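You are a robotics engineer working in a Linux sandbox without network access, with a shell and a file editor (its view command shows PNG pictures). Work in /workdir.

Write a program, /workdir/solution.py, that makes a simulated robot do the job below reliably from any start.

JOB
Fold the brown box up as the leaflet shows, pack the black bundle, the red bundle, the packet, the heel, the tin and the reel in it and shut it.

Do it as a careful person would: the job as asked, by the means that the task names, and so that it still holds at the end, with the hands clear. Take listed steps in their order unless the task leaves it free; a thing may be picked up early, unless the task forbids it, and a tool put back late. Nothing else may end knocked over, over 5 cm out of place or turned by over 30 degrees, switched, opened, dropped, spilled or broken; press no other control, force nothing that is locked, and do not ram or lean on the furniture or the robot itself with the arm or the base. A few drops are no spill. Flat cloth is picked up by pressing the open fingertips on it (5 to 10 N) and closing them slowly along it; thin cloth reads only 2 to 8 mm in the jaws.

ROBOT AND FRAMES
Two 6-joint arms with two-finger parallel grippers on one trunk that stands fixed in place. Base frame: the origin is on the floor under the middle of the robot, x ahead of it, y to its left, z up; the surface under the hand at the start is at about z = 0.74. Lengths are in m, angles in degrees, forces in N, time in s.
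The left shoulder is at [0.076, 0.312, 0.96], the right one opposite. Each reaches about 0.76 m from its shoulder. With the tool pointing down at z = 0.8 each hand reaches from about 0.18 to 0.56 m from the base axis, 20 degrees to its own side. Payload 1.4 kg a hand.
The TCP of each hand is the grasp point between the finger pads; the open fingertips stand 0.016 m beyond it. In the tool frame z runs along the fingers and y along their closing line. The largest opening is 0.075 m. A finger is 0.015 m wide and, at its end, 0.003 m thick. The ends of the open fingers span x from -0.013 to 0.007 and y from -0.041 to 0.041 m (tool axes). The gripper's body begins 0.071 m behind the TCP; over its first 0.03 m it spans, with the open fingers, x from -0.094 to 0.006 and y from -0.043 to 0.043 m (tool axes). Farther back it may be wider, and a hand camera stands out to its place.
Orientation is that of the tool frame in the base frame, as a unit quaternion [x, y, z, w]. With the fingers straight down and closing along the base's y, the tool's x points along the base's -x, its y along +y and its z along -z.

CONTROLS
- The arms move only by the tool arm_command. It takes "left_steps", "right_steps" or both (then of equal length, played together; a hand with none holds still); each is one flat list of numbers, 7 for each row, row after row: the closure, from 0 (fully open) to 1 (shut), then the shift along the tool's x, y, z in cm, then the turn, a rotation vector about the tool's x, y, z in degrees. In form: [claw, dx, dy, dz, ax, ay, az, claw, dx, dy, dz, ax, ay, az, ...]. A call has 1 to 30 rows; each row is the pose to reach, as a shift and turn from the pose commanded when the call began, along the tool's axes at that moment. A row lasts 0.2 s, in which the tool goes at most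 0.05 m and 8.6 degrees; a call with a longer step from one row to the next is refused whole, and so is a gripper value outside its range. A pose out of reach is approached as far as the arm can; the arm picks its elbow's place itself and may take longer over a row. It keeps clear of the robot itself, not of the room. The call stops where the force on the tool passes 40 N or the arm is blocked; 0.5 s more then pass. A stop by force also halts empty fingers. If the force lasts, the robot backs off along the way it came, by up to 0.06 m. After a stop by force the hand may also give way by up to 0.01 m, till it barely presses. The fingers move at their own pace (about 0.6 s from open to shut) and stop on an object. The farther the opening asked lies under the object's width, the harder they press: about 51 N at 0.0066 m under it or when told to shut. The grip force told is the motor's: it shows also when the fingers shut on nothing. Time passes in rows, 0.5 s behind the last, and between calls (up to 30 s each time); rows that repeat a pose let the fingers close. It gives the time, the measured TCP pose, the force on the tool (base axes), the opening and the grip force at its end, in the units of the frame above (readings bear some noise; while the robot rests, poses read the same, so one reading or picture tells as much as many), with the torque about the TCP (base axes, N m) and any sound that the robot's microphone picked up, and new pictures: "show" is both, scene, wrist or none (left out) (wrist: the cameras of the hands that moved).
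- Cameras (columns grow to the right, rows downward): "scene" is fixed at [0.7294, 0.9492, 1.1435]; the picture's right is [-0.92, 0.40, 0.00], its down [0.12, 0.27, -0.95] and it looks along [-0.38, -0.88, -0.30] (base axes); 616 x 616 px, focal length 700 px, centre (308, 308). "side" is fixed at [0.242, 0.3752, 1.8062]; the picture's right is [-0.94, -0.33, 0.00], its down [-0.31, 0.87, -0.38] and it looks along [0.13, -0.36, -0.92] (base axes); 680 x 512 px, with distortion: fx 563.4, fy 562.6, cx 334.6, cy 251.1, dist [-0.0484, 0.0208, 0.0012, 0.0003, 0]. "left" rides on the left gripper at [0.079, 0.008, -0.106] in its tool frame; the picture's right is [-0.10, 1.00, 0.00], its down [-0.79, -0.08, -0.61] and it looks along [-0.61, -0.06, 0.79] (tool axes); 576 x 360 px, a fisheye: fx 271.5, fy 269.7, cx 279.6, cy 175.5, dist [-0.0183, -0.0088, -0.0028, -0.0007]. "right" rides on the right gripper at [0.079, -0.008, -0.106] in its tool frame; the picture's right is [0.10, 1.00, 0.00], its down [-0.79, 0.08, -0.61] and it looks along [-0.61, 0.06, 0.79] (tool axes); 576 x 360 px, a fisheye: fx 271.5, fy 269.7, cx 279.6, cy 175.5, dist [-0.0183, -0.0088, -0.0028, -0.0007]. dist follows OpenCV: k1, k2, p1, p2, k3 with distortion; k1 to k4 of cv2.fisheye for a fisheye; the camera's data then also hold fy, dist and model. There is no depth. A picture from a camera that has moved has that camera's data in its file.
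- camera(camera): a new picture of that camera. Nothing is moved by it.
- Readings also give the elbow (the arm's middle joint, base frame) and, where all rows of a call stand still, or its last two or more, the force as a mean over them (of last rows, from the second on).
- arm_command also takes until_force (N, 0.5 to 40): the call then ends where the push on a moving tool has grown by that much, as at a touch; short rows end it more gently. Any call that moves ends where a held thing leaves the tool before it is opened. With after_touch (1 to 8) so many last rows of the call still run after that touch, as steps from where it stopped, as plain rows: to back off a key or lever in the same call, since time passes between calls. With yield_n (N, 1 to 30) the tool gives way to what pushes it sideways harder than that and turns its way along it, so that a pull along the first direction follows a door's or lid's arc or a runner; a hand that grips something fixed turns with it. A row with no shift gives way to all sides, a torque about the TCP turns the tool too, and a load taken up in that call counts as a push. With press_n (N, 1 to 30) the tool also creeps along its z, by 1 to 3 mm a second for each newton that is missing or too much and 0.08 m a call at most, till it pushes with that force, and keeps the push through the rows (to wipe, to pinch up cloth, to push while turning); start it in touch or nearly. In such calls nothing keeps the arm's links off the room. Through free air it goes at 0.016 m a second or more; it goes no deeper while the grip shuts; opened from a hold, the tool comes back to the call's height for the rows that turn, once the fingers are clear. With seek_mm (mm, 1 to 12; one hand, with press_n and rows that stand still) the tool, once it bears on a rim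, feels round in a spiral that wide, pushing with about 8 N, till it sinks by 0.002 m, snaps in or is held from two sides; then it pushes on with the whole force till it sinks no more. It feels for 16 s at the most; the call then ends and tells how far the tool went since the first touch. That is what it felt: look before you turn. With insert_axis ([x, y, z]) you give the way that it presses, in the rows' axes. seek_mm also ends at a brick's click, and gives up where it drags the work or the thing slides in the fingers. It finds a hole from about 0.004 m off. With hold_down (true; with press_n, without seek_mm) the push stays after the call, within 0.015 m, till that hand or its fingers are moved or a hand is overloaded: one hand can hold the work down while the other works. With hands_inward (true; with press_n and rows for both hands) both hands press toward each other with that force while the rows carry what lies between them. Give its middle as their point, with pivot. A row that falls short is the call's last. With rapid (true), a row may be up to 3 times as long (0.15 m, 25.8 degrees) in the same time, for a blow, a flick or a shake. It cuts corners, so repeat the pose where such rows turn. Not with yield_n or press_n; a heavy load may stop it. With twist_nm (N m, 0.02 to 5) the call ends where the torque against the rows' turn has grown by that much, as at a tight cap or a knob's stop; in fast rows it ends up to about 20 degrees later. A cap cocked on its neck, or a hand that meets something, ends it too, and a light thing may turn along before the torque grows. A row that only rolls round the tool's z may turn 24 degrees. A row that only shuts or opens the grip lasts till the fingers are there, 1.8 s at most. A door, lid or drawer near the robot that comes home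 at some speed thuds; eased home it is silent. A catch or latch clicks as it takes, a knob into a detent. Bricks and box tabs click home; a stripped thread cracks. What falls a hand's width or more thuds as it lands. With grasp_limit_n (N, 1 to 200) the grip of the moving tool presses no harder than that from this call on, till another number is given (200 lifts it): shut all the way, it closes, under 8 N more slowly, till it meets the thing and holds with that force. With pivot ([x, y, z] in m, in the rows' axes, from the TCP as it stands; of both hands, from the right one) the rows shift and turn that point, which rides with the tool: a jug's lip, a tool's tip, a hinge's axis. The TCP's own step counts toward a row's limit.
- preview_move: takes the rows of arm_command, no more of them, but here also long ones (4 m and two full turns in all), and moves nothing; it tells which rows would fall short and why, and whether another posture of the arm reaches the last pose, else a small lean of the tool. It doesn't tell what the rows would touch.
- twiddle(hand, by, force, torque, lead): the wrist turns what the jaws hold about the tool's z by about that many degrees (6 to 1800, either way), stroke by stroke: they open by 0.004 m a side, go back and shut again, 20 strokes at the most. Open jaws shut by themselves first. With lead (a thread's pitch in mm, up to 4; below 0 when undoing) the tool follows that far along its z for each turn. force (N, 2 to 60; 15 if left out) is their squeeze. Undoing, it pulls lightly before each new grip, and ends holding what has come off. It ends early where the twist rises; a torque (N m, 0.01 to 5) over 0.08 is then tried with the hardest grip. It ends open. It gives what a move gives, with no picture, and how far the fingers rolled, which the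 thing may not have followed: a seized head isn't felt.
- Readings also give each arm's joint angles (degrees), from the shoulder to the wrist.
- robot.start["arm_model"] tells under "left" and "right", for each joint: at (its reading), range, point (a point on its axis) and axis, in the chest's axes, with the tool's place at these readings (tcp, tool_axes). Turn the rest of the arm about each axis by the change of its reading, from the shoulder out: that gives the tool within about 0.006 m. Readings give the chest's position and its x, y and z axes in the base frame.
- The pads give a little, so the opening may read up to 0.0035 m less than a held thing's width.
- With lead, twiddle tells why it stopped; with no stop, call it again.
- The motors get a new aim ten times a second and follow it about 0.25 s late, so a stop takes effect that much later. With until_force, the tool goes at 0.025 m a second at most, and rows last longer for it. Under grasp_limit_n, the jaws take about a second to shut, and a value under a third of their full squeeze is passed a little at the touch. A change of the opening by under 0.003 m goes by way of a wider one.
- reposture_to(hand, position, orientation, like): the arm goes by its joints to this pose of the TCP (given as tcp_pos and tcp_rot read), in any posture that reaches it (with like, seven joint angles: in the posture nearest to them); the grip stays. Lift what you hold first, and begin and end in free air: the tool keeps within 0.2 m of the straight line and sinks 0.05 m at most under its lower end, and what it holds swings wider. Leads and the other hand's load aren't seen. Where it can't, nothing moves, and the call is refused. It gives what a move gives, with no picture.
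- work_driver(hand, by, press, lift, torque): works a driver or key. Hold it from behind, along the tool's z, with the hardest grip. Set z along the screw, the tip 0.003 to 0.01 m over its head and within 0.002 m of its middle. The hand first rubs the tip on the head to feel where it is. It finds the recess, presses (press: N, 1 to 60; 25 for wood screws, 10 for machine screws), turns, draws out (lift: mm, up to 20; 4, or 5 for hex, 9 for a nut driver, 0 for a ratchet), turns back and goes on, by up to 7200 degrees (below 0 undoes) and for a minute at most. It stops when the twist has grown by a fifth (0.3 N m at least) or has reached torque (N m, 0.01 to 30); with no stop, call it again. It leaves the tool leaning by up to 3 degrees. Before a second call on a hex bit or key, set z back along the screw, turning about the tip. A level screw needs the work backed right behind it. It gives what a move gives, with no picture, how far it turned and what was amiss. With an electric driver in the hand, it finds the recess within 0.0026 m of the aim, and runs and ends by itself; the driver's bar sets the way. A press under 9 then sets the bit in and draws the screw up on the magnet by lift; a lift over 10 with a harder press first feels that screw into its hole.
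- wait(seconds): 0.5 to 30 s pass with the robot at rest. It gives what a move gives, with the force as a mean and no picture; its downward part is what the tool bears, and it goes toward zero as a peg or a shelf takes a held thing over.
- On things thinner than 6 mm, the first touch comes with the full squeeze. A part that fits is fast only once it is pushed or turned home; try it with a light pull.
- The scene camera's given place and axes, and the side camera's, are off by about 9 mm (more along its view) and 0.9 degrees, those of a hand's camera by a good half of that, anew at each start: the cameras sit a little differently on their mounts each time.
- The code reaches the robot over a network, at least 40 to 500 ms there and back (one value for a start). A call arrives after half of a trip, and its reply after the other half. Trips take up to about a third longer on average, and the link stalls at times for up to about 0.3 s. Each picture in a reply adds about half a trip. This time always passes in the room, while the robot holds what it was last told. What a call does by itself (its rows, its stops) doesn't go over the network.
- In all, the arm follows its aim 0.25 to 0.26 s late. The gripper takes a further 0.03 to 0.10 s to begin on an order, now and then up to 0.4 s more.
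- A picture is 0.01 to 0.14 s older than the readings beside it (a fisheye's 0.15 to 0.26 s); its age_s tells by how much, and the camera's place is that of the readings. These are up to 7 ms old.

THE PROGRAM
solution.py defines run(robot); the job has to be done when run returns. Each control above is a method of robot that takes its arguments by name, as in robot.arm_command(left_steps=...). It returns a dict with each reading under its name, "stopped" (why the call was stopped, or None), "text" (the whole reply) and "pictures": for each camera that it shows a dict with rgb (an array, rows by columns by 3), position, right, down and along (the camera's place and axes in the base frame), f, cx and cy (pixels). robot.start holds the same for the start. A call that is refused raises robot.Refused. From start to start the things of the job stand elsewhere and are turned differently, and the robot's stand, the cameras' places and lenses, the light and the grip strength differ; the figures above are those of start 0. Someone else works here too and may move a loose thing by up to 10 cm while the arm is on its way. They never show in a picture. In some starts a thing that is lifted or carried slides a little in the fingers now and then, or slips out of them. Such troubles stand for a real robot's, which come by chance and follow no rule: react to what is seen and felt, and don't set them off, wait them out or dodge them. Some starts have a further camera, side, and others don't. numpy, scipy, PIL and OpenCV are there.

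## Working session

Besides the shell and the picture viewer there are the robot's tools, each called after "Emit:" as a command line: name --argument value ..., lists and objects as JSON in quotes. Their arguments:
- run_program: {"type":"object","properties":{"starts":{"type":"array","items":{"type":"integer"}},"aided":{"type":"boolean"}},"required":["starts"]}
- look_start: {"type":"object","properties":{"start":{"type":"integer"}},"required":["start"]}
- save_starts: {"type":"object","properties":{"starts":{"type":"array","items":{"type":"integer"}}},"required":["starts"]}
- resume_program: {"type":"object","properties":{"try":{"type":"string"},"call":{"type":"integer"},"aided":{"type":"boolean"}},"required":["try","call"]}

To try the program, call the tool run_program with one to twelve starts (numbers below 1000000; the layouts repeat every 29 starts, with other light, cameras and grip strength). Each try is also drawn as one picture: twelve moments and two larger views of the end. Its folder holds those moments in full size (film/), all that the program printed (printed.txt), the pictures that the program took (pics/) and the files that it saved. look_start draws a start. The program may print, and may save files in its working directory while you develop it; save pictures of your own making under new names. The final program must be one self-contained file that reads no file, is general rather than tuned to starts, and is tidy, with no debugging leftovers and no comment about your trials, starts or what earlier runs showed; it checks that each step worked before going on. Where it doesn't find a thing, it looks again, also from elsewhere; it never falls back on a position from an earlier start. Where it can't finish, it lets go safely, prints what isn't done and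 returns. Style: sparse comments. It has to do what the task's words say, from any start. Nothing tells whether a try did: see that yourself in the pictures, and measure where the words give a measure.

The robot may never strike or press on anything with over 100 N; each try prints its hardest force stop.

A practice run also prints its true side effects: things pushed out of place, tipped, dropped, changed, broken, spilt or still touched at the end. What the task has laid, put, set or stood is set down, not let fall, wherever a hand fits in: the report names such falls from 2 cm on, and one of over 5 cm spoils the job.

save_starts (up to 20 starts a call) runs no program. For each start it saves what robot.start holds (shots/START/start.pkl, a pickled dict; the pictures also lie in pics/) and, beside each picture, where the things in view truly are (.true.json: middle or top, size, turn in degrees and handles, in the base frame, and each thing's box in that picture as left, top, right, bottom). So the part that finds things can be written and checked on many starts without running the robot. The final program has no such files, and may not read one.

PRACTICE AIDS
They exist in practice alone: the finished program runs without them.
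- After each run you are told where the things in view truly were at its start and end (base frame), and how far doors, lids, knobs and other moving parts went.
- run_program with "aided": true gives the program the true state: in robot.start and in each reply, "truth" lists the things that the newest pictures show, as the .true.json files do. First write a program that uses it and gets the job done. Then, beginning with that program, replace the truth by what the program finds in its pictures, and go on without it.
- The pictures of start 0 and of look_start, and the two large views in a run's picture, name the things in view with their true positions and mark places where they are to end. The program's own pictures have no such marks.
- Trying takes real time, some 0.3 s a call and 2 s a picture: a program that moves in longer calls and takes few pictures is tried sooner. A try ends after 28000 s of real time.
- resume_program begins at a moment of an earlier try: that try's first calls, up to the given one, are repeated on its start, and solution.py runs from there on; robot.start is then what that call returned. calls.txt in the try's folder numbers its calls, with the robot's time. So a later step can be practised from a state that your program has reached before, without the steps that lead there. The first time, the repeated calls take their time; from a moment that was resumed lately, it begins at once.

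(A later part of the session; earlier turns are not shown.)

Emit:
run_program --starts '[3,5,10,12,15,16,17,18,24,26,27,28]' --aided true

```text
start 3: the program ran to its end; ended at 908 s after 467 calls; force stops 1, the hardest at 40 N; side effects: none; picture: runs/090_start3/film.png
truly, at the start (base frame, m): brown box middle [0.411, 0.011, 0.741], turned -93.0 degrees; black bundle middle [0.309, 0.258, 0.75], turned 128.0 degrees; brown box inside top [0.413, 0.011, 0.743], turned -93.0 degrees; red bundle middle [0.468, -0.204, 0.75], turned -97.0 degrees; packet middle [0.59, 0.291, 0.751], turned 161.0 degrees; heel middle [0.656, -0.191, 0.751], turned 92.0 degrees; tin middle [0.458, -0.277, 0.75], turned 123.0 degrees; reel middle [0.407, 0.279, 0.755], turned 87.0 degrees; yellow duster middle [0.373, -0.577, 0.74]; pink sock middle [0.64, -0.682, 0.743]; brown box left front ear middle [0.313, 0.147, 0.741], turned to -0.0 degrees (shut 90.0, open 0.0); brown box right side middle [0.404, -0.12, 0.741], turned to 0.0 degrees (shut 90.0, open 0.0); brown box right front ear middle [0.299, -0.114, 0.741], turned to -0.0 degrees (shut 90.0, open 0.0)
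truly, at the end (base frame, m): brown box middle [0.351, 0.018, 0.741], turned -86.0 degrees; black bundle middle [0.306, 0.291, 0.75], turned 92.0 degrees; brown box inside top [0.353, 0.018, 0.743], turned -86.0 degrees; red bundle middle [0.468, -0.204, 0.75], turned -97.0 degrees; packet middle [0.59, 0.291, 0.751], turned 161.0 degrees; heel middle [0.656, -0.191, 0.751], turned 92.0 degrees; tin middle [0.458, -0.277, 0.75], turned 123.0 degrees; reel middle [0.476, 0.295, 0.755], turned 104.0 degrees; brown box left side middle [0.344, 0.126, 0.766], turned to 84.2 degrees (shut 90.0, open 0.0); brown box right side middle [0.358, -0.092, 0.766], turned to 81.7 degrees (shut 90.0, open 0.0); brown box right front ear middle [0.276, -0.069, 0.77], turned to 80.6 degrees (shut 90.0, open 0.0); brown box left front ear middle [0.266, 0.093, 0.769], turned to 80.5 degrees (shut 90.0, open 0.0); brown box left back ear middle [0.419, 0.104, 0.769], turned to 95.5 degrees (shut 90.0, open 0.0); brown box right back ear middle [0.427, -0.061, 0.77], turned to 101.1 degrees (shut 90.0, open 0.0); brown box inner wall middle [0.239, 0.011, 0.804], turned to 13.3 degrees (shut 90.0, open 0.0); brown box wall top middle [0.235, 0.01, 0.777], turned to 45.1 degrees (shut 90.0, open 0.0)
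truly, parts that move: brown box left front ear turns from 90 (shut) to 0 (open) degrees: -0 at the start, -61.3 to 150.5 on the way, 80.5 at the end; brown box right side turns from 90 (shut) to 0 (open) degrees: 0 at the start, 0 to 141.7 on the way, 81.7 at the end; brown box right front ear turns from 90 (shut) to 0 (open) degrees: -0 at the start, -14.8 to 151.1 on the way, 80.6 at the end; brown box left side turns from 90 (shut) to 0 (open) degrees: 0 at the start, 0 to 155.5 on the way, 84.2 at the end; brown box wall top turns from 90 (shut) to 0 (open) degrees: -0 at the start, -0 to 98.7 on the way, 45.1 at the end; brown box front wall turns from 90 (shut) to 0 (open) degrees: -0 at the start, -0.4 to 90.6 on the way, 40.8 at the end; brown box inner wall turns from 90 (shut) to 0 (open) degrees: -0 at the start, -0 to 37.7 on the way, 13.3 at the end; brown box right back ear turns from 90 (shut) to 0 (open) degrees: 0 at the start, -14.8 to 172 on the way, 101.1 at the end
OOPS Failed('the front wall is not locked') ['stages:2270', 'fold:2062', 'ensure:2008']
calls 467 pics 158 real 973 cpu 115 start 06:10:02

start 5: the program ran to its end; ended at 925 s after 491 calls; force stops 0; side effects: none; picture: runs/090_start5/film.png
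truly, at the start (base frame, m): brown box middle [0.436, 0.003, 0.741], turned -88.0 degrees; black bundle middle [0.379, 0.231, 0.75], turned 108.0 degrees; brown box inside top [0.437, 0.003, 0.743], turned -88.0 degrees; red bundle middle [0.507, -0.283, 0.75], turned -92.0 degrees; packet middle [0.653, 0.272, 0.751], turned 150.0 degrees; heel middle [0.398, -0.201, 0.751], turned 15.0 degrees; tin middle [0.621, -0.209, 0.75], turned 122.0 degrees; reel middle [0.538, 0.238, 0.755], turned -24.0 degrees; yellow duster middle [0.373, -0.626, 0.74]; grey heel lift middle [0.642, 0.68, 0.744], turned -94.0 degrees; brown box right front ear middle [0.335, -0.131, 0.741], turned to -0.0 degrees (shut 90.0, open 0.0); orange heel lift middle [0.641, 0.765, 0.744], turned -83.0 degrees
truly, at the end (base frame, m): brown box middle [0.354, -0.022, 0.742], turned -89.0 degrees; black bundle middle [0.379, 0.244, 0.75], turned 91.0 degrees; brown box inside top [0.356, -0.022, 0.743], turned -89.0 degrees; red bundle middle [0.507, -0.283, 0.75], turned -92.0 degrees; packet middle [0.653, 0.272, 0.751], turned 150.0 degrees; heel middle [0.299, -0.223, 0.751], turned -18.0 degrees; tin middle [0.621, -0.209, 0.75], turned 122.0 degrees; reel middle [0.538, 0.238, 0.755], turned -24.0 degrees; brown box right side middle [0.356, -0.131, 0.766], turned to 85.6 degrees (shut 90.0, open 0.0); brown box right front ear middle [0.275, -0.104, 0.768], turned to 79.4 degrees (shut 90.0, open 0.0); brown box right back ear middle [0.427, -0.102, 0.768], turned to 99.8 degrees (shut 90.0, open 0.0); brown box left side middle [0.352, 0.085, 0.766], turned to 87.9 degrees (shut 90.0, open 0.0); brown box left front ear middle [0.272, 0.055, 0.767], turned to 80.2 degrees (shut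 90.0, open 0.0); brown box left back ear middle [0.426, 0.059, 0.767], turned to 94.0 degrees (shut 90.0, open 0.0); brown box inner wall middle [0.216, -0.025, 0.782], turned to 1.3 degrees (shut 90.0, open 0.0); brown box wall top middle [0.226, -0.025, 0.757], turned to 51.3 degrees (shut 90.0, open 0.0)
truly, parts that move: brown box right front ear turns from 90 (shut) to 0 (open) degrees: -0 at the start, -18.4 to 149.1 on the way, 79.4 at the end; brown box left front ear turns from 90 (shut) to 0 (open) degrees: -0 at the start, -38.1 to 149.2 on the way, 80.2 at the end; brown box left side turns from 90 (shut) to 0 (open) degrees: 0 at the start, 0 to 149 on the way, 87.9 at the end; brown box right side turns from 90 (shut) to 0 (open) degrees: 0 at the start, 0 to 142.7 on the way, 85.6 at the end; brown box wall top turns from 90 (shut) to 0 (open) degrees: -0 at the start, -0 to 96.7 on the way, 51.3 at the end; brown box inner wall turns from 90 (shut) to 0 (open) degrees: -0 at the start, -0 to 13.3 on the way, 1.3 at the end; brown box front wall turns from 90 (shut) to 0 (open) degrees: -0 at the start, -0.1 to 90.6 on the way, 14.7 at the end; brown box left back ear turns from 90 (shut) to 0 (open) degrees: 0 at the start, -38 to 165.1 on the way, 94 at the end
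OOPS Failed('the front wall is not locked') ['stages:2270', 'fold:2062', 'ensure:2008']
calls 491 pics 169 real 1002 cpu 115 start 06:10:06

start 10: the program ran to its end; ended at 1218 s after 591 calls; force stops 1, the hardest at 40 N; side effects: none; picture: runs/090_start10/film.png
truly, at the start (base frame, m): brown box middle [0.392, 0.04, 0.741], turned -90.0 degrees; black bundle middle [0.257, 0.29, 0.75], turned 21.0 degrees; brown box inside top [0.393, 0.04, 0.743], turned -90.0 degrees; red bundle middle [0.434, -0.251, 0.75], turned -116.0 degrees; packet middle [0.478, 0.25, 0.751], turned 163.0 degrees; heel middle [0.68, -0.226, 0.751], turned 73.0 degrees; tin middle [0.585, -0.205, 0.75], turned -2.0 degrees; reel middle [0.565, 0.24, 0.755], turned 147.0 degrees; yellow duster middle [0.373, -0.577, 0.74]; pink sock middle [0.64, -0.682, 0.743]; brown box left front ear middle [0.287, 0.172, 0.741], turned to -0.0 degrees (shut 90.0, open 0.0); brown box left side middle [0.392, 0.171, 0.741], turned to 0.0 degrees (shut 90.0, open 0.0)
truly, at the end (base frame, m): brown box middle [0.391, -0.004, 0.741], turned -69.0 degrees; black bundle middle [0.384, 0.016, 0.753], turned 112.0 degrees; brown box inside top [0.393, -0.004, 0.743], turned -69.0 degrees; red bundle middle [0.403, -0.023, 0.753], turned -70.0 degrees; packet middle [0.346, 0.05, 0.754], turned -159.0 degrees; heel middle [0.388, -0.082, 0.754], turned -161.0 degrees; tin middle [0.449, -0.055, 0.753], turned 83.0 degrees; reel middle [0.401, 0.071, 0.758], turned 101.0 degrees; brown box right front ear middle [0.347, -0.104, 0.766], turned to 89.6 degrees (shut 90.0, open 0.0); brown box left side middle [0.353, 0.095, 0.766], turned to 89.7 degrees (shut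 90.0, open 0.0); brown box left lid wing middle [0.359, 0.092, 0.768], turned to 90.6 degrees (shut 90.0, open 0.0); brown box right side middle [0.429, -0.104, 0.766], turned to 89.7 degrees (shut 90.0, open 0.0); brown box left back ear middle [0.434, 0.096, 0.766], turned to 89.4 degrees (shut 90.0, open 0.0); brown box right lid wing middle [0.431, -0.098, 0.768], turned to 90.7 degrees (shut 90.0, open 0.0); brown box wall top middle [0.32, -0.031, 0.791], turned to 80.2 degrees (shut 90.0, open 0.0); brown box left front ear middle [0.293, 0.041, 0.766], turned to 89.6 degrees (shut 90.0, open 0.0)
truly, parts that move: brown box left front ear turns from 90 (shut) to 0 (open) degrees: -0 at the start, -49.3 to 147.7 on the way, 89.6 at the end; brown box left side turns from 90 (shut) to 0 (open) degrees: 0 at the start, 0 to 151.9 on the way, 89.7 at the end; brown box right front ear turns from 90 (shut) to 0 (open) degrees: -0 at the start, -12.5 to 148.8 on the way, 89.6 at the end; brown box right side turns from 90 (shut) to 0 (open) degrees: 0 at the start, 0 to 140.5 on the way, 89.7 at the end; brown box front wall turns from 90 (shut) to 0 (open) degrees: -0 at the start, -0 to 90.6 on the way, 89.5 at the end; brown box wall top turns from 90 (shut) to 0 (open) degrees: -0 at the start, -0 to 98.1 on the way, 80.2 at the end; brown box inner wall turns from 90 (shut) to 0 (open) degrees: -0 at the start, -0 to 110.2 on the way, 98.8 at the end; brown box left back ear turns from 90 (shut) to 0 (open) degrees: 0 at the start, -49.3 to 165.7 on the way, 89.4 at the end
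END ok back=nan lid=nan flap=nan
calls 591 pics 201 real 1295 cpu 134 start 06:09:42

start 12: the program ran to its end; ended at 1573 s after 868 calls; force stops 0; side effects: none; picture: runs/090_start12/film.png
truly, at the start (base frame, m): brown box middle [0.421, -0.015, 0.741], turned -104.0 degrees; black bundle middle [0.346, 0.269, 0.75], turned 101.0 degrees; brown box inside top [0.423, -0.015, 0.743], turned -104.0 degrees; red bundle middle [0.406, -0.342, 0.75], turned 6.0 degrees; packet middle [0.383, 0.193, 0.751], turned -18.0 degrees; heel middle [0.567, -0.279, 0.751], turned 172.0 degrees; tin middle [0.67, -0.284, 0.75], turned -42.0 degrees; reel middle [0.65, 0.134, 0.755], turned 91.0 degrees; yellow duster middle [0.373, -0.626, 0.74]; brown box left front ear middle [0.351, 0.138, 0.741], turned to -0.0 degrees (shut 90.0, open 0.0); brown box right front ear middle [0.288, -0.116, 0.741], turned to -0.0 degrees (shut 90.0, open 0.0); brown box right side middle [0.389, -0.142, 0.741], turned to 0.0 degrees (shut 90.0, open 0.0)
truly, at the end (base frame, m): brown box middle [0.35, -0.025, 0.741], turned -116.0 degrees; black bundle middle [0.346, 0.269, 0.75], turned 101.0 degrees; brown box inside top [0.352, -0.026, 0.743], turned -116.0 degrees; red bundle middle [0.344, -0.041, 0.753], turned 65.0 degrees; packet middle [0.355, 0.049, 0.754], turned -26.0 degrees; heel middle [0.29, -0.078, 0.754], turned 152.0 degrees; tin middle [0.347, -0.099, 0.753], turned 2.0 degrees; reel middle [0.413, 0.025, 0.758], turned -1.0 degrees; brown box right lid wing middle [0.451, -0.188, 0.831], turned to 90.5 degrees (shut 90.0, open 0.0); brown box right back ear middle [0.384, -0.13, 0.767], turned to 88.5 degrees (shut 90.0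, open 0.0); brown box right side middle [0.303, -0.121, 0.766], turned to 88.8 degrees (shut 90.0, open 0.0); brown box lid flap middle [0.542, -0.119, 0.888], turned to 72.5 degrees (shut 90.0, open 0.0); brown box left front ear middle [0.316, 0.078, 0.767], turned to 89.6 degrees (shut 90.0, open 0.0); brown box lid middle [0.506, -0.102, 0.816], turned to 23.5 degrees (shut 90.0, open 0.0); brown box left side middle [0.397, 0.071, 0.766], turned to 89.0 degrees (shut 90.0, open 0.0); brown box right front ear middle [0.248, -0.062, 0.767], turned to 89.6 degrees (shut 90.0, open 0.0)
truly, parts that move: brown box left front ear turns from 90 (shut) to 0 (open) degrees: -0 at the start, -72.5 to 149.5 on the way, 89.6 at the end; brown box right front ear turns from 90 (shut) to 0 (open) degrees: -0 at the start, -12.7 to 148.3 on the way, 89.6 at the end; brown box right side turns from 90 (shut) to 0 (open) degrees: 0 at the start, 0 to 140.6 on the way, 88.8 at the end; brown box left side turns from 90 (shut) to 0 (open) degrees: 0 at the start, 0 to 158.9 on the way, 89 at the end; brown box right back ear turns from 90 (shut) to 0 (open) degrees: 0 at the start, -12.7 to 166.8 on the way, 88.5 at the end; brown box inner wall turns from 90 (shut) to 0 (open) degrees: -0 at the start, -0 to 109.9 on the way, 99.1 at the end; brown box wall top turns from 90 (shut) to 0 (open) degrees: -0 at the start, -0 to 98 on the way, 79.9 at the end; brown box front wall turns from 90 (shut) to 0 (open) degrees: -0 at the start, -0 to 90.6 on the way, 89.5 at the end
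OOPS Failed('these are not in the box: black bundle') ['stages:2271', 'fill:2085']
calls 868 pics 377 real 1636 cpu 159 start 06:10:35

start 15: the program ran to its end; ended at 1682 s after 850 calls; force stops 2, the hardest at 40 N; side effects: none; picture: runs/090_start15/film.png
truly, at the start (base frame, m): brown box middle [0.429, 0.04, 0.741], turned -71.0 degrees; black bundle middle [0.402, 0.248, 0.75], turned -75.0 degrees; brown box inside top [0.431, 0.041, 0.743], turned -71.0 degrees; red bundle middle [0.337, -0.251, 0.75], turned -146.0 degrees; packet middle [0.665, 0.266, 0.751], turned 84.0 degrees; heel middle [0.657, -0.288, 0.751], turned -134.0 degrees; tin middle [0.532, -0.221, 0.75], turned -89.0 degrees; reel middle [0.27, 0.283, 0.755], turned 126.0 degrees; yellow duster middle [0.373, -0.577, 0.74]; pink sock middle [0.64, -0.682, 0.743]; brown box left back ear middle [0.483, 0.198, 0.741], turned to 0.0 degrees (shut 90.0, open 0.0); brown box left side middle [0.386, 0.164, 0.741], turned to 0.0 degrees (shut 90.0, open 0.0); grey heel lift middle [0.642, 0.73, 0.744], turned -94.0 degrees; brown box right front ear middle [0.374, -0.118, 0.741], turned to -0.0 degrees (shut 90.0, open 0.0)
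truly, at the end (base frame, m): brown box middle [0.397, 0.02, 0.741], turned -61.0 degrees; black bundle middle [0.39, 0.042, 0.753], turned -59.0 degrees; brown box inside top [0.399, 0.021, 0.743], turned -61.0 degrees; red bundle middle [0.409, 0.003, 0.753], turned -63.0 degrees; packet middle [0.34, 0.068, 0.754], turned 30.0 degrees; heel middle [0.657, -0.288, 0.751], turned -134.0 degrees; tin middle [0.457, -0.029, 0.753], turned 5.0 degrees; reel middle [0.396, 0.1, 0.758], turned 106.0 degrees; brown box left lid wing middle [0.49, 0.188, 0.83], turned to 91.1 degrees (shut 90.0, open 0.0); brown box left side middle [0.345, 0.113, 0.766], turned to 89.1 degrees (shut 90.0, open 0.0); brown box right front ear middle [0.369, -0.085, 0.766], turned to 89.6 degrees (shut 90.0, open 0.0); brown box left back ear middle [0.424, 0.126, 0.766], turned to 90.2 degrees (shut 90.0, open 0.0); brown box right side middle [0.449, -0.073, 0.766], turned to 90.2 degrees (shut 90.0, open 0.0); brown box wall top middle [0.331, -0.017, 0.791], turned to 79.3 degrees (shut 90.0, open 0.0); brown box lid flap middle [0.585, 0.125, 0.886], turned to 76.4 degrees (shut 90.0, open 0.0); brown box left front ear middle [0.293, 0.05, 0.766], turned to 89.6 degrees (shut 90.0, open 0.0)
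truly, parts that move: brown box left back ear turns from 90 (shut) to 0 (open) degrees: 0 at the start, -44 to 164.7 on the way, 90.2 at the end; brown box left side turns from 90 (shut) to 0 (open) degrees: 0 at the start, 0 to 150.6 on the way, 89.1 at the end; brown box right front ear turns from 90 (shut) to 0 (open) degrees: -0 at the start, -8.8 to 149.3 on the way, 89.6 at the end; brown box left front ear turns from 90 (shut) to 0 (open) degrees: -0 at the start, -44.1 to 149.2 on the way, 89.6 at the end; brown box inner wall turns from 90 (shut) to 0 (open) degrees: -0 at the start, -0 to 110.6 on the way, 99.7 at the end; brown box front wall turns from 90 (shut) to 0 (open) degrees: -0 at the start, -0 to 90.6 on the way, 89.5 at the end; brown box wall top turns from 90 (shut) to 0 (open) degrees: -0 at the start, -0 to 98.7 on the way, 79.3 at the end; brown box right side turns from 90 (shut) to 0 (open) degrees: 0 at the start, 0 to 138.8 on the way, 90.2 at the end
OOPS Failed('these are not in the box: heel') ['stages:2271', 'fill:2085']
calls 850 pics 370 real 1738 cpu 213 start 06:09:42

start 16: the program ran to its end; ended at 1335 s after 618 calls; force stops 0; side effects: none; picture: runs/090_start16/film.png
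truly, at the start (base frame, m): brown box middle [0.378, 0.051, 0.741], turned -115.0 degrees; black bundle middle [0.308, 0.275, 0.75], turned 93.0 degrees; brown box inside top [0.38, 0.05, 0.743], turned -115.0 degrees; red bundle middle [0.253, -0.228, 0.75], turned 2.0 degrees; packet middle [0.546, 0.288, 0.751], turned -146.0 degrees; heel middle [0.356, -0.232, 0.751], turned 143.0 degrees; tin middle [0.466, -0.216, 0.75], turned 68.0 degrees; reel middle [0.622, 0.232, 0.755], turned -2.0 degrees; brown box front wall middle [0.284, 0.095, 0.741], turned to -0.0 degrees (shut 90.0, open 0.0); brown box wall top middle [0.259, 0.107, 0.741], turned to -0.0 degrees (shut 90.0, open 0.0); brown box inner wall middle [0.234, 0.118, 0.741], turned to -0.0 degrees (shut 90.0, open 0.0); brown box left front ear middle [0.339, 0.214, 0.741], turned to -0.0 degrees (shut 90.0, open 0.0); brown box left side middle [0.434, 0.169, 0.741], turned to 0.0 degrees (shut 90.0, open 0.0); brown box right side middle [0.322, -0.068, 0.741], turned to 0.0 degrees (shut 90.0, open 0.0); brown box right front ear middle [0.228, -0.023, 0.741], turned to -0.0 degrees (shut 90.0, open 0.0); brown box back wall middle [0.472, 0.007, 0.741], turned to -0.0 degrees (shut 90.0, open 0.0)
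truly, at the end (base frame, m): brown box middle [0.384, -0.002, 0.741], turned -68.0 degrees; black bundle middle [0.374, 0.017, 0.753], turned 116.0 degrees; red bundle middle [0.394, -0.022, 0.753], turned -65.0 degrees; packet middle [0.336, 0.054, 0.754], turned -157.0 degrees; heel middle [0.382, -0.079, 0.754], turned -159.0 degrees; tin middle [0.437, -0.048, 0.753], turned 160.0 degrees; reel middle [0.39, 0.075, 0.758], turned -46.0 degrees; brown box right front ear middle [0.343, -0.102, 0.766], turned to 89.6 degrees (shut 90.0, open 0.0); brown box left side middle [0.344, 0.097, 0.766], turned to 89.7 degrees (shut 90.0, open 0.0); brown box left lid wing middle [0.35, 0.094, 0.768], turned to 90.2 degrees (shut 90.0, open 0.0); brown box left back ear middle [0.425, 0.1, 0.766], turned to 89.4 degrees (shut 90.0, open 0.0); brown box right side middle [0.425, -0.1, 0.766], turned to 89.7 degrees (shut 90.0, open 0.0); brown box right lid wing middle [0.427, -0.094, 0.768], turned to 91.4 degrees (shut 90.0, open 0.0); brown box wall top middle [0.314, -0.03, 0.791], turned to 78.2 degrees (shut 90.0, open 0.0); brown box left front ear middle [0.285, 0.041, 0.766], turned to 89.6 degrees (shut 90.0, open 0.0); brown box front wall middle [0.311, -0.032, 0.766], turned to 89.5 degrees (shut 90.0, open 0.0)
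truly, parts that move: brown box front wall turns from 90 (shut) to 0 (open) degrees: -0 at the start, -0.1 to 90.6 on the way, 89.5 at the end; brown box wall top turns from 90 (shut) to 0 (open) degrees: -0 at the start, -0 to 97.8 on the way, 78.2 at the end; brown box inner wall turns from 90 (shut) to 0 (open) degrees: -0 at the start, -0 to 111.1 on the way, 100.8 at the end; brown box left front ear turns from 90 (shut) to 0 (open) degrees: -0 at the start, -71.9 to 154.4 on the way, 89.6 at the end; brown box left side turns from 90 (shut) to 0 (open) degrees: 0 at the start, 0 to 158.8 on the way, 89.7 at the end; brown box right side turns from 90 (shut) to 0 (open) degrees: 0 at the start, 0 to 144.9 on the way, 89.7 at the end; brown box right front ear turns from 90 (shut) to 0 (open) degrees: -0 at the start, -24.4 to 149.7 on the way, 89.6 at the end; brown box back wall turns from 90 (shut) to 0 (open) degrees: -0 at the start, -1.1 to 90.7 on the way, 87.3 at the end
END ok back=nan lid=nan flap=nan
calls 618 pics 209 real 1358 cpu 134 start 06:10:35

start 17: the program ran to its end; ended at 1655 s after 840 calls; force stops 1, the hardest at 40 N; side effects: none; picture: runs/090_start17/film.png
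truly, at the start (base frame, m): brown box middle [0.411, 0.011, 0.741], turned -87.0 degrees; black bundle middle [0.266, 0.263, 0.75], turned 41.0 degrees; brown box inside top [0.413, 0.011, 0.743], turned -87.0 degrees; red bundle middle [0.258, -0.293, 0.75], turned -11.0 degrees; packet middle [0.618, 0.263, 0.751], turned 145.0 degrees; heel middle [0.47, -0.18, 0.751], turned 151.0 degrees; tin middle [0.417, -0.29, 0.75], turned -37.0 degrees; reel middle [0.458, 0.259, 0.755], turned -71.0 degrees; brown box right front ear middle [0.313, -0.125, 0.741], turned to -0.0 degrees (shut 90.0, open 0.0); brown box right side middle [0.418, -0.12, 0.741], turned to 0.0 degrees (shut 90.0, open 0.0); brown box front wall middle [0.307, 0.006, 0.741], turned to -0.0 degrees (shut 90.0, open 0.0); brown box wall top middle [0.279, 0.004, 0.741], turned to -0.0 degrees (shut 90.0, open 0.0); brown box inner wall middle [0.252, 0.003, 0.741], turned to -0.0 degrees (shut 90.0, open 0.0); brown box right back ear middle [0.521, -0.114, 0.741], turned to 0.0 degrees (shut 90.0, open 0.0); brown box back wall middle [0.515, 0.017, 0.741], turned to -0.0 degrees (shut 90.0, open 0.0); brown box left front ear middle [0.299, 0.136, 0.741], turned to -0.0 degrees (shut 90.0, open 0.0)
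truly, at the end (base frame, m): brown box middle [0.38, 0.006, 0.741], turned -64.0 degrees; black bundle middle [0.376, 0.021, 0.753], turned 122.0 degrees; brown box inside top [0.381, 0.006, 0.743], turned -64.0 degrees; red bundle middle [0.258, -0.293, 0.75], turned -11.0 degrees; packet middle [0.329, 0.058, 0.754], turned -154.0 degrees; heel middle [0.384, -0.068, 0.754], turned -159.0 degrees; tin middle [0.443, -0.041, 0.753], turned 53.0 degrees; reel middle [0.381, 0.082, 0.758], turned -116.0 degrees; brown box left lid wing middle [0.483, 0.168, 0.831], turned to 90.9 degrees (shut 90.0, open 0.0); brown box right front ear middle [0.345, -0.097, 0.766], turned to 89.6 degrees (shut 90.0, open 0.0); brown box left side middle [0.334, 0.102, 0.766], turned to 88.9 degrees (shut 90.0, open 0.0); brown box left back ear middle [0.411, 0.109, 0.767], turned to 95.5 degrees (shut 90.0, open 0.0); brown box right side middle [0.426, -0.091, 0.766], turned to 89.4 degrees (shut 90.0, open 0.0); brown box wall top middle [0.311, -0.027, 0.791], turned to 80.5 degrees (shut 90.0, open 0.0); brown box front wall middle [0.308, -0.029, 0.766], turned to 89.5 degrees (shut 90.0, open 0.0); brown box inner wall middle [0.315, -0.026, 0.768], turned to 98.5 degrees (shut 90.0, open 0.0)
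truly, parts that move: brown box right front ear turns from 90 (shut) to 0 (open) degrees: -0 at the start, -28.1 to 148 on the way, 89.6 at the end; brown box right side turns from 90 (shut) to 0 (open) degrees: 0 at the start, 0 to 146.8 on the way, 89.4 at the end; brown box front wall turns from 90 (shut) to 0 (open) degrees: -0 at the start, -0 to 90.6 on the way, 89.5 at the end; brown box wall top turns from 90 (shut) to 0 (open) degrees: -0 at the start, -0 to 98.4 on the way, 80.5 at the end; brown box inner wall turns from 90 (shut) to 0 (open) degrees: -0 at the start, -0 to 109.9 on the way, 98.5 at the end; brown box right back ear turns from 90 (shut) to 0 (open) degrees: 0 at the start, -28 to 169.1 on the way, 91 at the end; brown box back wall turns from 90 (shut) to 0 (open) degrees: -0 at the start, -1 to 38.2 on the way, 24.2 at the end; brown box left front ear turns from 90 (shut) to 0 (open) degrees: -0 at the start, -42.7 to 151 on the way, 89.6 at the end
OOPS Failed('these are not in the box: red bundle') ['stages:2271', 'fill:2085']
calls 840 pics 370 real 1705 cpu 167 start 06:09:38

start 18: the program ran to its end; ended at 1331 s after 631 calls; force stops 1, the hardest at 40 N; side effects: none; picture: runs/090_start18/film.png
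truly, at the start (base frame, m): brown box middle [0.401, 0.035, 0.741], turned -90.0 degrees; black bundle middle [0.337, 0.253, 0.75], turned -79.0 degrees; brown box inside top [0.402, 0.035, 0.743], turned -90.0 degrees; red bundle middle [0.407, -0.203, 0.75], turned -132.0 degrees; packet middle [0.611, 0.238, 0.751], turned 54.0 degrees; heel middle [0.647, -0.169, 0.751], turned -62.0 degrees; tin middle [0.517, -0.188, 0.75], turned -142.0 degrees; reel middle [0.312, 0.315, 0.755], turned 93.0 degrees; yellow duster middle [0.373, -0.577, 0.74]; brown box left front ear middle [0.296, 0.166, 0.741], turned to -0.0 degrees (shut 90.0, open 0.0); brown box left side middle [0.401, 0.166, 0.741], turned to 0.0 degrees (shut 90.0, open 0.0); brown box right front ear middle [0.296, -0.096, 0.741], turned to -0.0 degrees (shut 90.0, open 0.0); brown box right side middle [0.401, -0.096, 0.741], turned to 0.0 degrees (shut 90.0, open 0.0)
truly, at the end (base frame, m): brown box middle [0.405, -0.005, 0.741], turned -67.0 degrees; black bundle middle [0.402, 0.017, 0.753], turned -65.0 degrees; brown box inside top [0.406, -0.004, 0.743], turned -67.0 degrees; red bundle middle [0.42, -0.026, 0.753], turned -67.0 degrees; packet middle [0.355, 0.048, 0.754], turned 24.0 degrees; heel middle [0.406, -0.082, 0.754], turned 21.0 degrees; tin middle [0.463, -0.054, 0.753], turned -50.0 degrees; reel middle [0.405, 0.074, 0.758], turned 46.0 degrees; brown box right front ear middle [0.365, -0.106, 0.766], turned to 89.6 degrees (shut 90.0, open 0.0); brown box left side middle [0.363, 0.093, 0.766], turned to 89.8 degrees (shut 90.0, open 0.0); brown box left lid wing middle [0.37, 0.091, 0.768], turned to 90.7 degrees (shut 90.0, open 0.0); brown box left back ear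 middle [0.444, 0.097, 0.766], turned to 89.4 degrees (shut 90.0, open 0.0); brown box right side middle [0.446, -0.103, 0.766], turned to 89.7 degrees (shut 90.0, open 0.0); brown box right lid wing middle [0.448, -0.097, 0.768], turned to 90.9 degrees (shut 90.0, open 0.0); brown box wall top middle [0.335, -0.034, 0.791], turned to 79.4 degrees (shut 90.0, open 0.0); brown box left front ear middle [0.305, 0.037, 0.766], turned to 89.6 degrees (shut 90.0, open 0.0)
truly, parts that move: brown box left front ear turns from 90 (shut) to 0 (open) degrees: -0 at the start, -27.9 to 148.7 on the way, 89.6 at the end; brown box left side turns from 90 (shut) to 0 (open) degrees: 0 at the start, 0 to 146.6 on the way, 89.8 at the end; brown box right front ear turns from 90 (shut) to 0 (open) degrees: -0 at the start, -8.8 to 146.8 on the way, 89.6 at the end; brown box right side turns from 90 (shut) to 0 (open) degrees: 0 at the start, 0 to 138.8 on the way, 89.7 at the end; brown box front wall turns from 90 (shut) to 0 (open) degrees: -0 at the start, -0 to 90.6 on the way, 89.5 at the end; brown box wall top turns from 90 (shut) to 0 (open) degrees: -0 at the start, -0 to 97.6 on the way, 79.4 at the end; brown box inner wall turns from 90 (shut) to 0 (open) degrees: -0 at the start, -0 to 110.7 on the way, 99.6 at the end; brown box left back ear turns from 90 (shut) to 0 (open) degrees: 0 at the start, -27.9 to 167.8 on the way, 89.4 at the end
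END ok back=nan lid=nan flap=nan
calls 631 pics 214 real 1347 cpu 134 start 06:10:34

start 24: the program ran to its end; ended at 1443 s after 680 calls; force stops 1, the hardest at 40 N; side effects: none; picture: runs/090_start24/film.png
truly, at the start (base frame, m): brown box middle [0.415, 0.074, 0.741], turned -76.0 degrees; black bundle middle [0.276, 0.288, 0.75], turned -34.0 degrees; brown box inside top [0.417, 0.074, 0.743], turned -76.0 degrees; red bundle middle [0.341, -0.175, 0.75], turned -180.0 degrees; packet middle [0.5, 0.29, 0.751], turned -10.0 degrees; heel middle [0.636, -0.108, 0.751], turned 171.0 degrees; tin middle [0.53, -0.162, 0.75], turned -157.0 degrees; reel middle [0.613, 0.323, 0.755], turned 99.0 degrees; brown box left side middle [0.384, 0.201, 0.741], turned to 0.0 degrees (shut 90.0, open 0.0); brown box left front ear middle [0.282, 0.176, 0.741], turned to -0.0 degrees (shut 90.0, open 0.0); brown box left back ear middle [0.484, 0.225, 0.741], turned to 0.0 degrees (shut 90.0, open 0.0); yellow duster middle [0.373, -0.577, 0.74]; brown box front wall middle [0.314, 0.049, 0.741], turned to -0.0 degrees (shut 90.0, open 0.0); brown box wall top middle [0.287, 0.043, 0.741], turned to -0.0 degrees (shut 90.0, open 0.0); brown box back wall middle [0.516, 0.098, 0.741], turned to -0.0 degrees (shut 90.0, open 0.0); brown box inner wall middle [0.26, 0.036, 0.741], turned to -0.0 degrees (shut 90.0, open 0.0)
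truly, at the end (base frame, m): brown box middle [0.391, 0.0, 0.741], turned -68.0 degrees; black bundle middle [0.381, 0.022, 0.753], turned -64.0 degrees; brown box inside top [0.392, 0.001, 0.743], turned -68.0 degrees; red bundle middle [0.405, -0.019, 0.753], turned 113.0 degrees; packet middle [0.342, 0.054, 0.754], turned 22.0 degrees; heel middle [0.387, -0.078, 0.754], turned -162.0 degrees; tin middle [0.445, -0.051, 0.753], turned -78.0 degrees; reel middle [0.395, 0.079, 0.758], turned 52.0 degrees; brown box right front ear middle [0.35, -0.1, 0.766], turned to 89.6 degrees (shut 90.0, open 0.0); brown box left side middle [0.35, 0.099, 0.766], turned to 89.8 degrees (shut 90.0, open 0.0); brown box left lid wing middle [0.356, 0.096, 0.768], turned to 89.8 degrees (shut 90.0, open 0.0); brown box right side middle [0.431, -0.098, 0.766], turned to 89.8 degrees (shut 90.0, open 0.0); brown box left back ear middle [0.43, 0.102, 0.766], turned to 91.0 degrees (shut 90.0, open 0.0); brown box right lid wing middle [0.434, -0.092, 0.768], turned to 90.6 degrees (shut 90.0, open 0.0); brown box wall top middle [0.32, -0.029, 0.791], turned to 80.1 degrees (shut 90.0, open 0.0); brown box left front ear middle [0.291, 0.043, 0.766], turned to 89.6 degrees (shut 90.0, open 0.0)
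truly, parts that move: brown box left side turns from 90 (shut) to 0 (open) degrees: 0 at the start, -0.1 to 152.4 on the way, 89.8 at the end; brown box left front ear turns from 90 (shut) to 0 (open) degrees: -0 at the start, -50.8 to 145.6 on the way, 89.6 at the end; brown box left back ear turns from 90 (shut) to 0 (open) degrees: 0 at the start, -50.8 to 163.6 on the way, 91 at the end; brown box front wall turns from 90 (shut) to 0 (open) degrees: -0 at the start, -0 to 90.6 on the way, 89.5 at the end; brown box wall top turns from 90 (shut) to 0 (open) degrees: -0 at the start, -0 to 97.8 on the way, 80.1 at the end; brown box back wall turns from 90 (shut) to 0 (open) degrees: -0 at the start, -0.7 to 90.6 on the way, 88.1 at the end; brown box inner wall turns from 90 (shut) to 0 (open) degrees: -0 at the start, -0 to 109.7 on the way, 98.9 at the end; brown box right front ear turns from 90 (shut) to 0 (open) degrees: -0 at the start, -13.3 to 147.9 on the way, 89.6 at the end
END ok back=nan lid=nan flap=nan
calls 680 pics 223 real 1456 cpu 146 start 06:09:41

start 26: the program ran to its end; ended at 1481 s after 763 calls; force stops 4, the hardest at 40 N; side effects: none; picture: runs/090_start26/film.png
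truly, at the start (base frame, m): brown box middle [0.406, -0.028, 0.741], turned -101.0 degrees; black bundle middle [0.429, 0.219, 0.75], turned 16.0 degrees; brown box inside top [0.408, -0.028, 0.743], turned -101.0 degrees; red bundle middle [0.321, -0.332, 0.75], turned 29.0 degrees; packet middle [0.626, 0.212, 0.751], turned 66.0 degrees; heel middle [0.586, -0.272, 0.751], turned -37.0 degrees; tin middle [0.326, -0.212, 0.75], turned 145.0 degrees; reel middle [0.509, 0.167, 0.755], turned -103.0 degrees; brown box right side middle [0.38, -0.156, 0.741], turned to 0.0 degrees (shut 90.0, open 0.0); brown box left front ear middle [0.329, 0.122, 0.741], turned to -0.0 degrees (shut 90.0, open 0.0); brown box right front ear middle [0.277, -0.135, 0.741], turned to -0.0 degrees (shut 90.0, open 0.0); brown box left side middle [0.432, 0.101, 0.741], turned to 0.0 degrees (shut 90.0, open 0.0); brown box right back ear middle [0.481, -0.177, 0.741], turned to 0.0 degrees (shut 90.0, open 0.0); brown box front wall middle [0.304, -0.007, 0.741], turned to -0.0 degrees (shut 90.0, open 0.0); brown box wall top middle [0.277, -0.001, 0.741], turned to -0.0 degrees (shut 90.0, open 0.0); brown box inner wall middle [0.25, 0.004, 0.741], turned to -0.0 degrees (shut 90.0, open 0.0)
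truly, at the end (base frame, m): brown box middle [0.39, 0.0, 0.741], turned -62.0 degrees; black bundle middle [0.382, 0.025, 0.753], turned 120.0 degrees; brown box inside top [0.391, 0.001, 0.743], turned -62.0 degrees; red bundle middle [0.402, -0.015, 0.753], turned 119.0 degrees; packet middle [0.336, 0.05, 0.754], turned 29.0 degrees; heel middle [0.397, -0.075, 0.754], turned 28.0 degrees; tin middle [0.458, -0.043, 0.753], turned -90.0 degrees; reel middle [0.386, 0.076, 0.758], turned -142.0 degrees; brown box left lid wing middle [0.346, 0.092, 0.768], turned to 90.1 degrees (shut 90.0, open 0.0); brown box left side middle [0.339, 0.094, 0.766], turned to 89.7 degrees (shut 90.0, open 0.0); brown box wall top middle [0.323, -0.036, 0.791], turned to 80.3 degrees (shut 90.0, open 0.0); brown box left back ear middle [0.419, 0.106, 0.766], turned to 89.4 degrees (shut 90.0, open 0.0); brown box right side middle [0.441, -0.094, 0.766], turned to 89.7 degrees (shut 90.0, open 0.0); brown box right lid wing middle [0.443, -0.088, 0.768], turned to 90.3 degrees (shut 90.0, open 0.0); brown box front wall middle [0.32, -0.038, 0.766], turned to 89.5 degrees (shut 90.0, open 0.0); brown box inner wall middle [0.326, -0.035, 0.768], turned to 98.8 degrees (shut 90.0, open 0.0)
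truly, parts that move: brown box right side turns from 90 (shut) to 0 (open) degrees: 0 at the start, 0 to 143.2 on the way, 89.7 at the end; brown box left front ear turns from 90 (shut) to 0 (open) degrees: -0 at the start, -59.7 to 151.7 on the way, 89.6 at the end; brown box right front ear turns from 90 (shut) to 0 (open) degrees: -0 at the start, -19.9 to 146.7 on the way, 89.6 at the end; brown box left side turns from 90 (shut) to 0 (open) degrees: 0 at the start, 0 to 155 on the way, 89.7 at the end; brown box right back ear turns from 90 (shut) to 0 (open) degrees: 0 at the start, -19.8 to 167.9 on the way, 95.2 at the end; brown box front wall turns from 90 (shut) to 0 (open) degrees: -0 at the start, -0 to 90.6 on the way, 89.5 at the end; brown box wall top turns from 90 (shut) to 0 (open) degrees: -0 at the start, -0 to 98.5 on the way, 80.3 at the end; brown box inner wall turns from 90 (shut) to 0 (open) degrees: -0 at the start, -0 to 110.2 on the way, 98.8 at the end
END ok back=nan lid=nan flap=nan
calls 763 pics 237 real 1546 cpu 154 start 06:10:36

start 27: the program ran to its end; ended at 1336 s after 648 calls; force stops 1, the hardest at 40 N; side effects: none; picture: runs/090_start27/film.png
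truly, at the start (base frame, m): brown box middle [0.444, -0.017, 0.741], turned -90.0 degrees; black bundle middle [0.445, 0.208, 0.75], turned 82.0 degrees; brown box inside top [0.445, -0.017, 0.743], turned -90.0 degrees; red bundle middle [0.499, -0.265, 0.75], turned -137.0 degrees; packet middle [0.607, 0.19, 0.751], turned 28.0 degrees; heel middle [0.639, -0.229, 0.751], turned 125.0 degrees; tin middle [0.317, -0.231, 0.75], turned -1.0 degrees; reel middle [0.568, 0.263, 0.755], turned -81.0 degrees; brown box right front ear middle [0.338, -0.147, 0.741], turned to -0.0 degrees (shut 90.0, open 0.0); brown box right side middle [0.443, -0.148, 0.741], turned to 0.0 degrees (shut 90.0, open 0.0); brown box front wall middle [0.34, -0.016, 0.741], turned to -0.0 degrees (shut 90.0, open 0.0); brown box wall top middle [0.312, -0.016, 0.741], turned to -0.0 degrees (shut 90.0, open 0.0); brown box inner wall middle [0.285, -0.016, 0.741], turned to -0.0 degrees (shut 90.0, open 0.0); brown box right back ear middle [0.546, -0.149, 0.741], turned to 0.0 degrees (shut 90.0, open 0.0); brown box back wall middle [0.547, -0.018, 0.741], turned to -0.0 degrees (shut 90.0, open 0.0); brown box left front ear middle [0.34, 0.115, 0.741], turned to -0.0 degrees (shut 90.0, open 0.0)
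truly, at the end (base frame, m): brown box middle [0.405, -0.013, 0.741], turned -63.0 degrees; black bundle middle [0.398, 0.008, 0.753], turned 120.0 degrees; brown box inside top [0.406, -0.012, 0.743], turned -63.0 degrees; red bundle middle [0.417, -0.035, 0.753], turned -63.0 degrees; packet middle [0.354, 0.037, 0.754], turned 28.0 degrees; heel middle [0.41, -0.093, 0.754], turned -156.0 degrees; tin middle [0.467, -0.061, 0.753], turned 97.0 degrees; reel middle [0.403, 0.064, 0.758], turned -124.0 degrees; brown box right front ear middle [0.372, -0.116, 0.766], turned to 89.6 degrees (shut 90.0, open 0.0); brown box left side middle [0.357, 0.082, 0.766], turned to 89.7 degrees (shut 90.0, open 0.0); brown box left lid wing middle [0.363, 0.08, 0.768], turned to 91.1 degrees (shut 90.0, open 0.0); brown box wall top middle [0.337, -0.047, 0.791], turned to 81.3 degrees (shut 90.0, open 0.0); brown box left back ear middle [0.437, 0.092, 0.766], turned to 89.4 degrees (shut 90.0, open 0.0); brown box right side middle [0.453, -0.108, 0.766], turned to 89.7 degrees (shut 90.0, open 0.0); brown box right lid wing middle [0.455, -0.102, 0.768], turned to 89.9 degrees (shut 90.0, open 0.0); brown box front wall middle [0.334, -0.049, 0.766], turned to 89.5 degrees (shut 90.0, open 0.0)
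truly, parts that move: brown box right front ear turns from 90 (shut) to 0 (open) degrees: -0 at the start, -24.9 to 145.9 on the way, 89.6 at the end; brown box right side turns from 90 (shut) to 0 (open) degrees: 0 at the start, 0 to 145.1 on the way, 89.7 at the end; brown box front wall turns from 90 (shut) to 0 (open) degrees: -0 at the start, -0.1 to 90.6 on the way, 89.5 at the end; brown box wall top turns from 90 (shut) to 0 (open) degrees: -0 at the start, -0 to 98.2 on the way, 81.3 at the end; brown box inner wall turns from 90 (shut) to 0 (open) degrees: -0 at the start, -0 to 109.8 on the way, 97.8 at the end; brown box right back ear turns from 90 (shut) to 0 (open) degrees: 0 at the start, -24.9 to 167.8 on the way, 92.9 at the end; brown box back wall turns from 90 (shut) to 0 (open) degrees: -0 at the start, -0.4 to 90.6 on the way, 87.9 at the end; brown box left front ear turns from 90 (shut) to 0 (open) degrees: -0 at the start, -30.3 to 152.2 on the way, 89.6 at the end
END ok back=nan lid=nan flap=nan
calls 648 pics 215 real 1422 cpu 146 start 06:10:04

start 28: the program ran to its end; ended at 1505 s after 687 calls; force stops 2, the hardest at 40 N; side effects: none; picture: runs/090_start28/film.png
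truly, at the start (base frame, m): brown box middle [0.367, -0.025, 0.741], turned -79.0 degrees; black bundle middle [0.287, 0.164, 0.75], turned -75.0 degrees; brown box inside top [0.368, -0.024, 0.743], turned -79.0 degrees; red bundle middle [0.392, -0.278, 0.75], turned -81.0 degrees; packet middle [0.504, 0.191, 0.751], turned 41.0 degrees; heel middle [0.639, -0.21, 0.751], turned -147.0 degrees; tin middle [0.542, -0.226, 0.75], turned 41.0 degrees; reel middle [0.255, 0.233, 0.755], turned -164.0 degrees; brown box left side middle [0.341, 0.104, 0.741], turned to 0.0 degrees (shut 90.0, open 0.0); yellow duster middle [0.323, -0.627, 0.74]; brown box left back ear middle [0.443, 0.124, 0.741], turned to 0.0 degrees (shut 90.0, open 0.0); brown box left front ear middle [0.238, 0.083, 0.741], turned to -0.0 degrees (shut 90.0, open 0.0); brown box left lid wing middle [0.545, 0.134, 0.741], turned to 0.0 degrees (shut 90.0, open 0.0); brown box back wall middle [0.468, -0.005, 0.741], turned to -0.0 degrees (shut 90.0, open 0.0); brown box front wall middle [0.265, -0.045, 0.741], turned to -0.0 degrees (shut 90.0, open 0.0); brown box wall top middle [0.237, -0.05, 0.741], turned to -0.0 degrees (shut 90.0, open 0.0)
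truly, at the end (base frame, m): brown box middle [0.388, -0.01, 0.741], turned -66.0 degrees; black bundle middle [0.381, 0.009, 0.753], turned -65.0 degrees; brown box inside top [0.389, -0.009, 0.743], turned -66.0 degrees; red bundle middle [0.402, -0.031, 0.753], turned -65.0 degrees; packet middle [0.338, 0.045, 0.754], turned 25.0 degrees; heel middle [0.389, -0.092, 0.754], turned 23.0 degrees; tin middle [0.441, -0.059, 0.762], turned 138.0 degrees; reel middle [0.392, 0.067, 0.758], turned 178.0 degrees; brown box right front ear middle [0.35, -0.112, 0.766], turned to 89.6 degrees (shut 90.0, open 0.0); brown box left side middle [0.345, 0.087, 0.766], turned to 89.7 degrees (shut 90.0, open 0.0); brown box left lid wing middle [0.351, 0.085, 0.768], turned to 90.3 degrees (shut 90.0, open 0.0); brown box right side middle [0.431, -0.108, 0.766], turned to 89.7 degrees (shut 90.0, open 0.0); brown box wall top middle [0.318, -0.041, 0.791], turned to 81.7 degrees (shut 90.0, open 0.0); brown box right lid wing middle [0.434, -0.102, 0.768], turned to 88.1 degrees (shut 90.0, open 0.0); brown box left back ear middle [0.425, 0.093, 0.766], turned to 89.4 degrees (shut 90.0, open 0.0); brown box front wall middle [0.315, -0.042, 0.766], turned to 89.5 degrees (shut 90.0, open 0.0)
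truly, parts that move: brown box left side turns from 90 (shut) to 0 (open) degrees: 0 at the start, 0 to 155.6 on the way, 89.7 at the end; brown box left back ear turns from 90 (shut) to 0 (open) degrees: 0 at the start, -61.7 to 166.6 on the way, 89.4 at the end; brown box left front ear turns from 90 (shut) to 0 (open) degrees: -0 at the start, -61.8 to 154.2 on the way, 89.6 at the end; brown box left lid wing turns from 90 (shut) to 0 (open) degrees: 0 at the start, 0 to 158.7 on the way, 90.3 at the end; brown box back wall turns from 90 (shut) to 0 (open) degrees: -0 at the start, -0.8 to 90.7 on the way, 87.6 at the end; brown box front wall turns from 90 (shut) to 0 (open) degrees: -0 at the start, -0 to 90.6 on the way, 89.5 at the end; brown box wall top turns from 90 (shut) to 0 (open) degrees: -0 at the start, -0 to 98.3 on the way, 81.7 at the end; brown box right front ear turns from 90 (shut) to 0 (open) degrees: -0 at the start, -10.8 to 147 on the way, 89.6 at the end
END ok back=nan lid=nan flap=nan
calls 687 pics 218 real 1508 cpu 140 start 06:10:06
```

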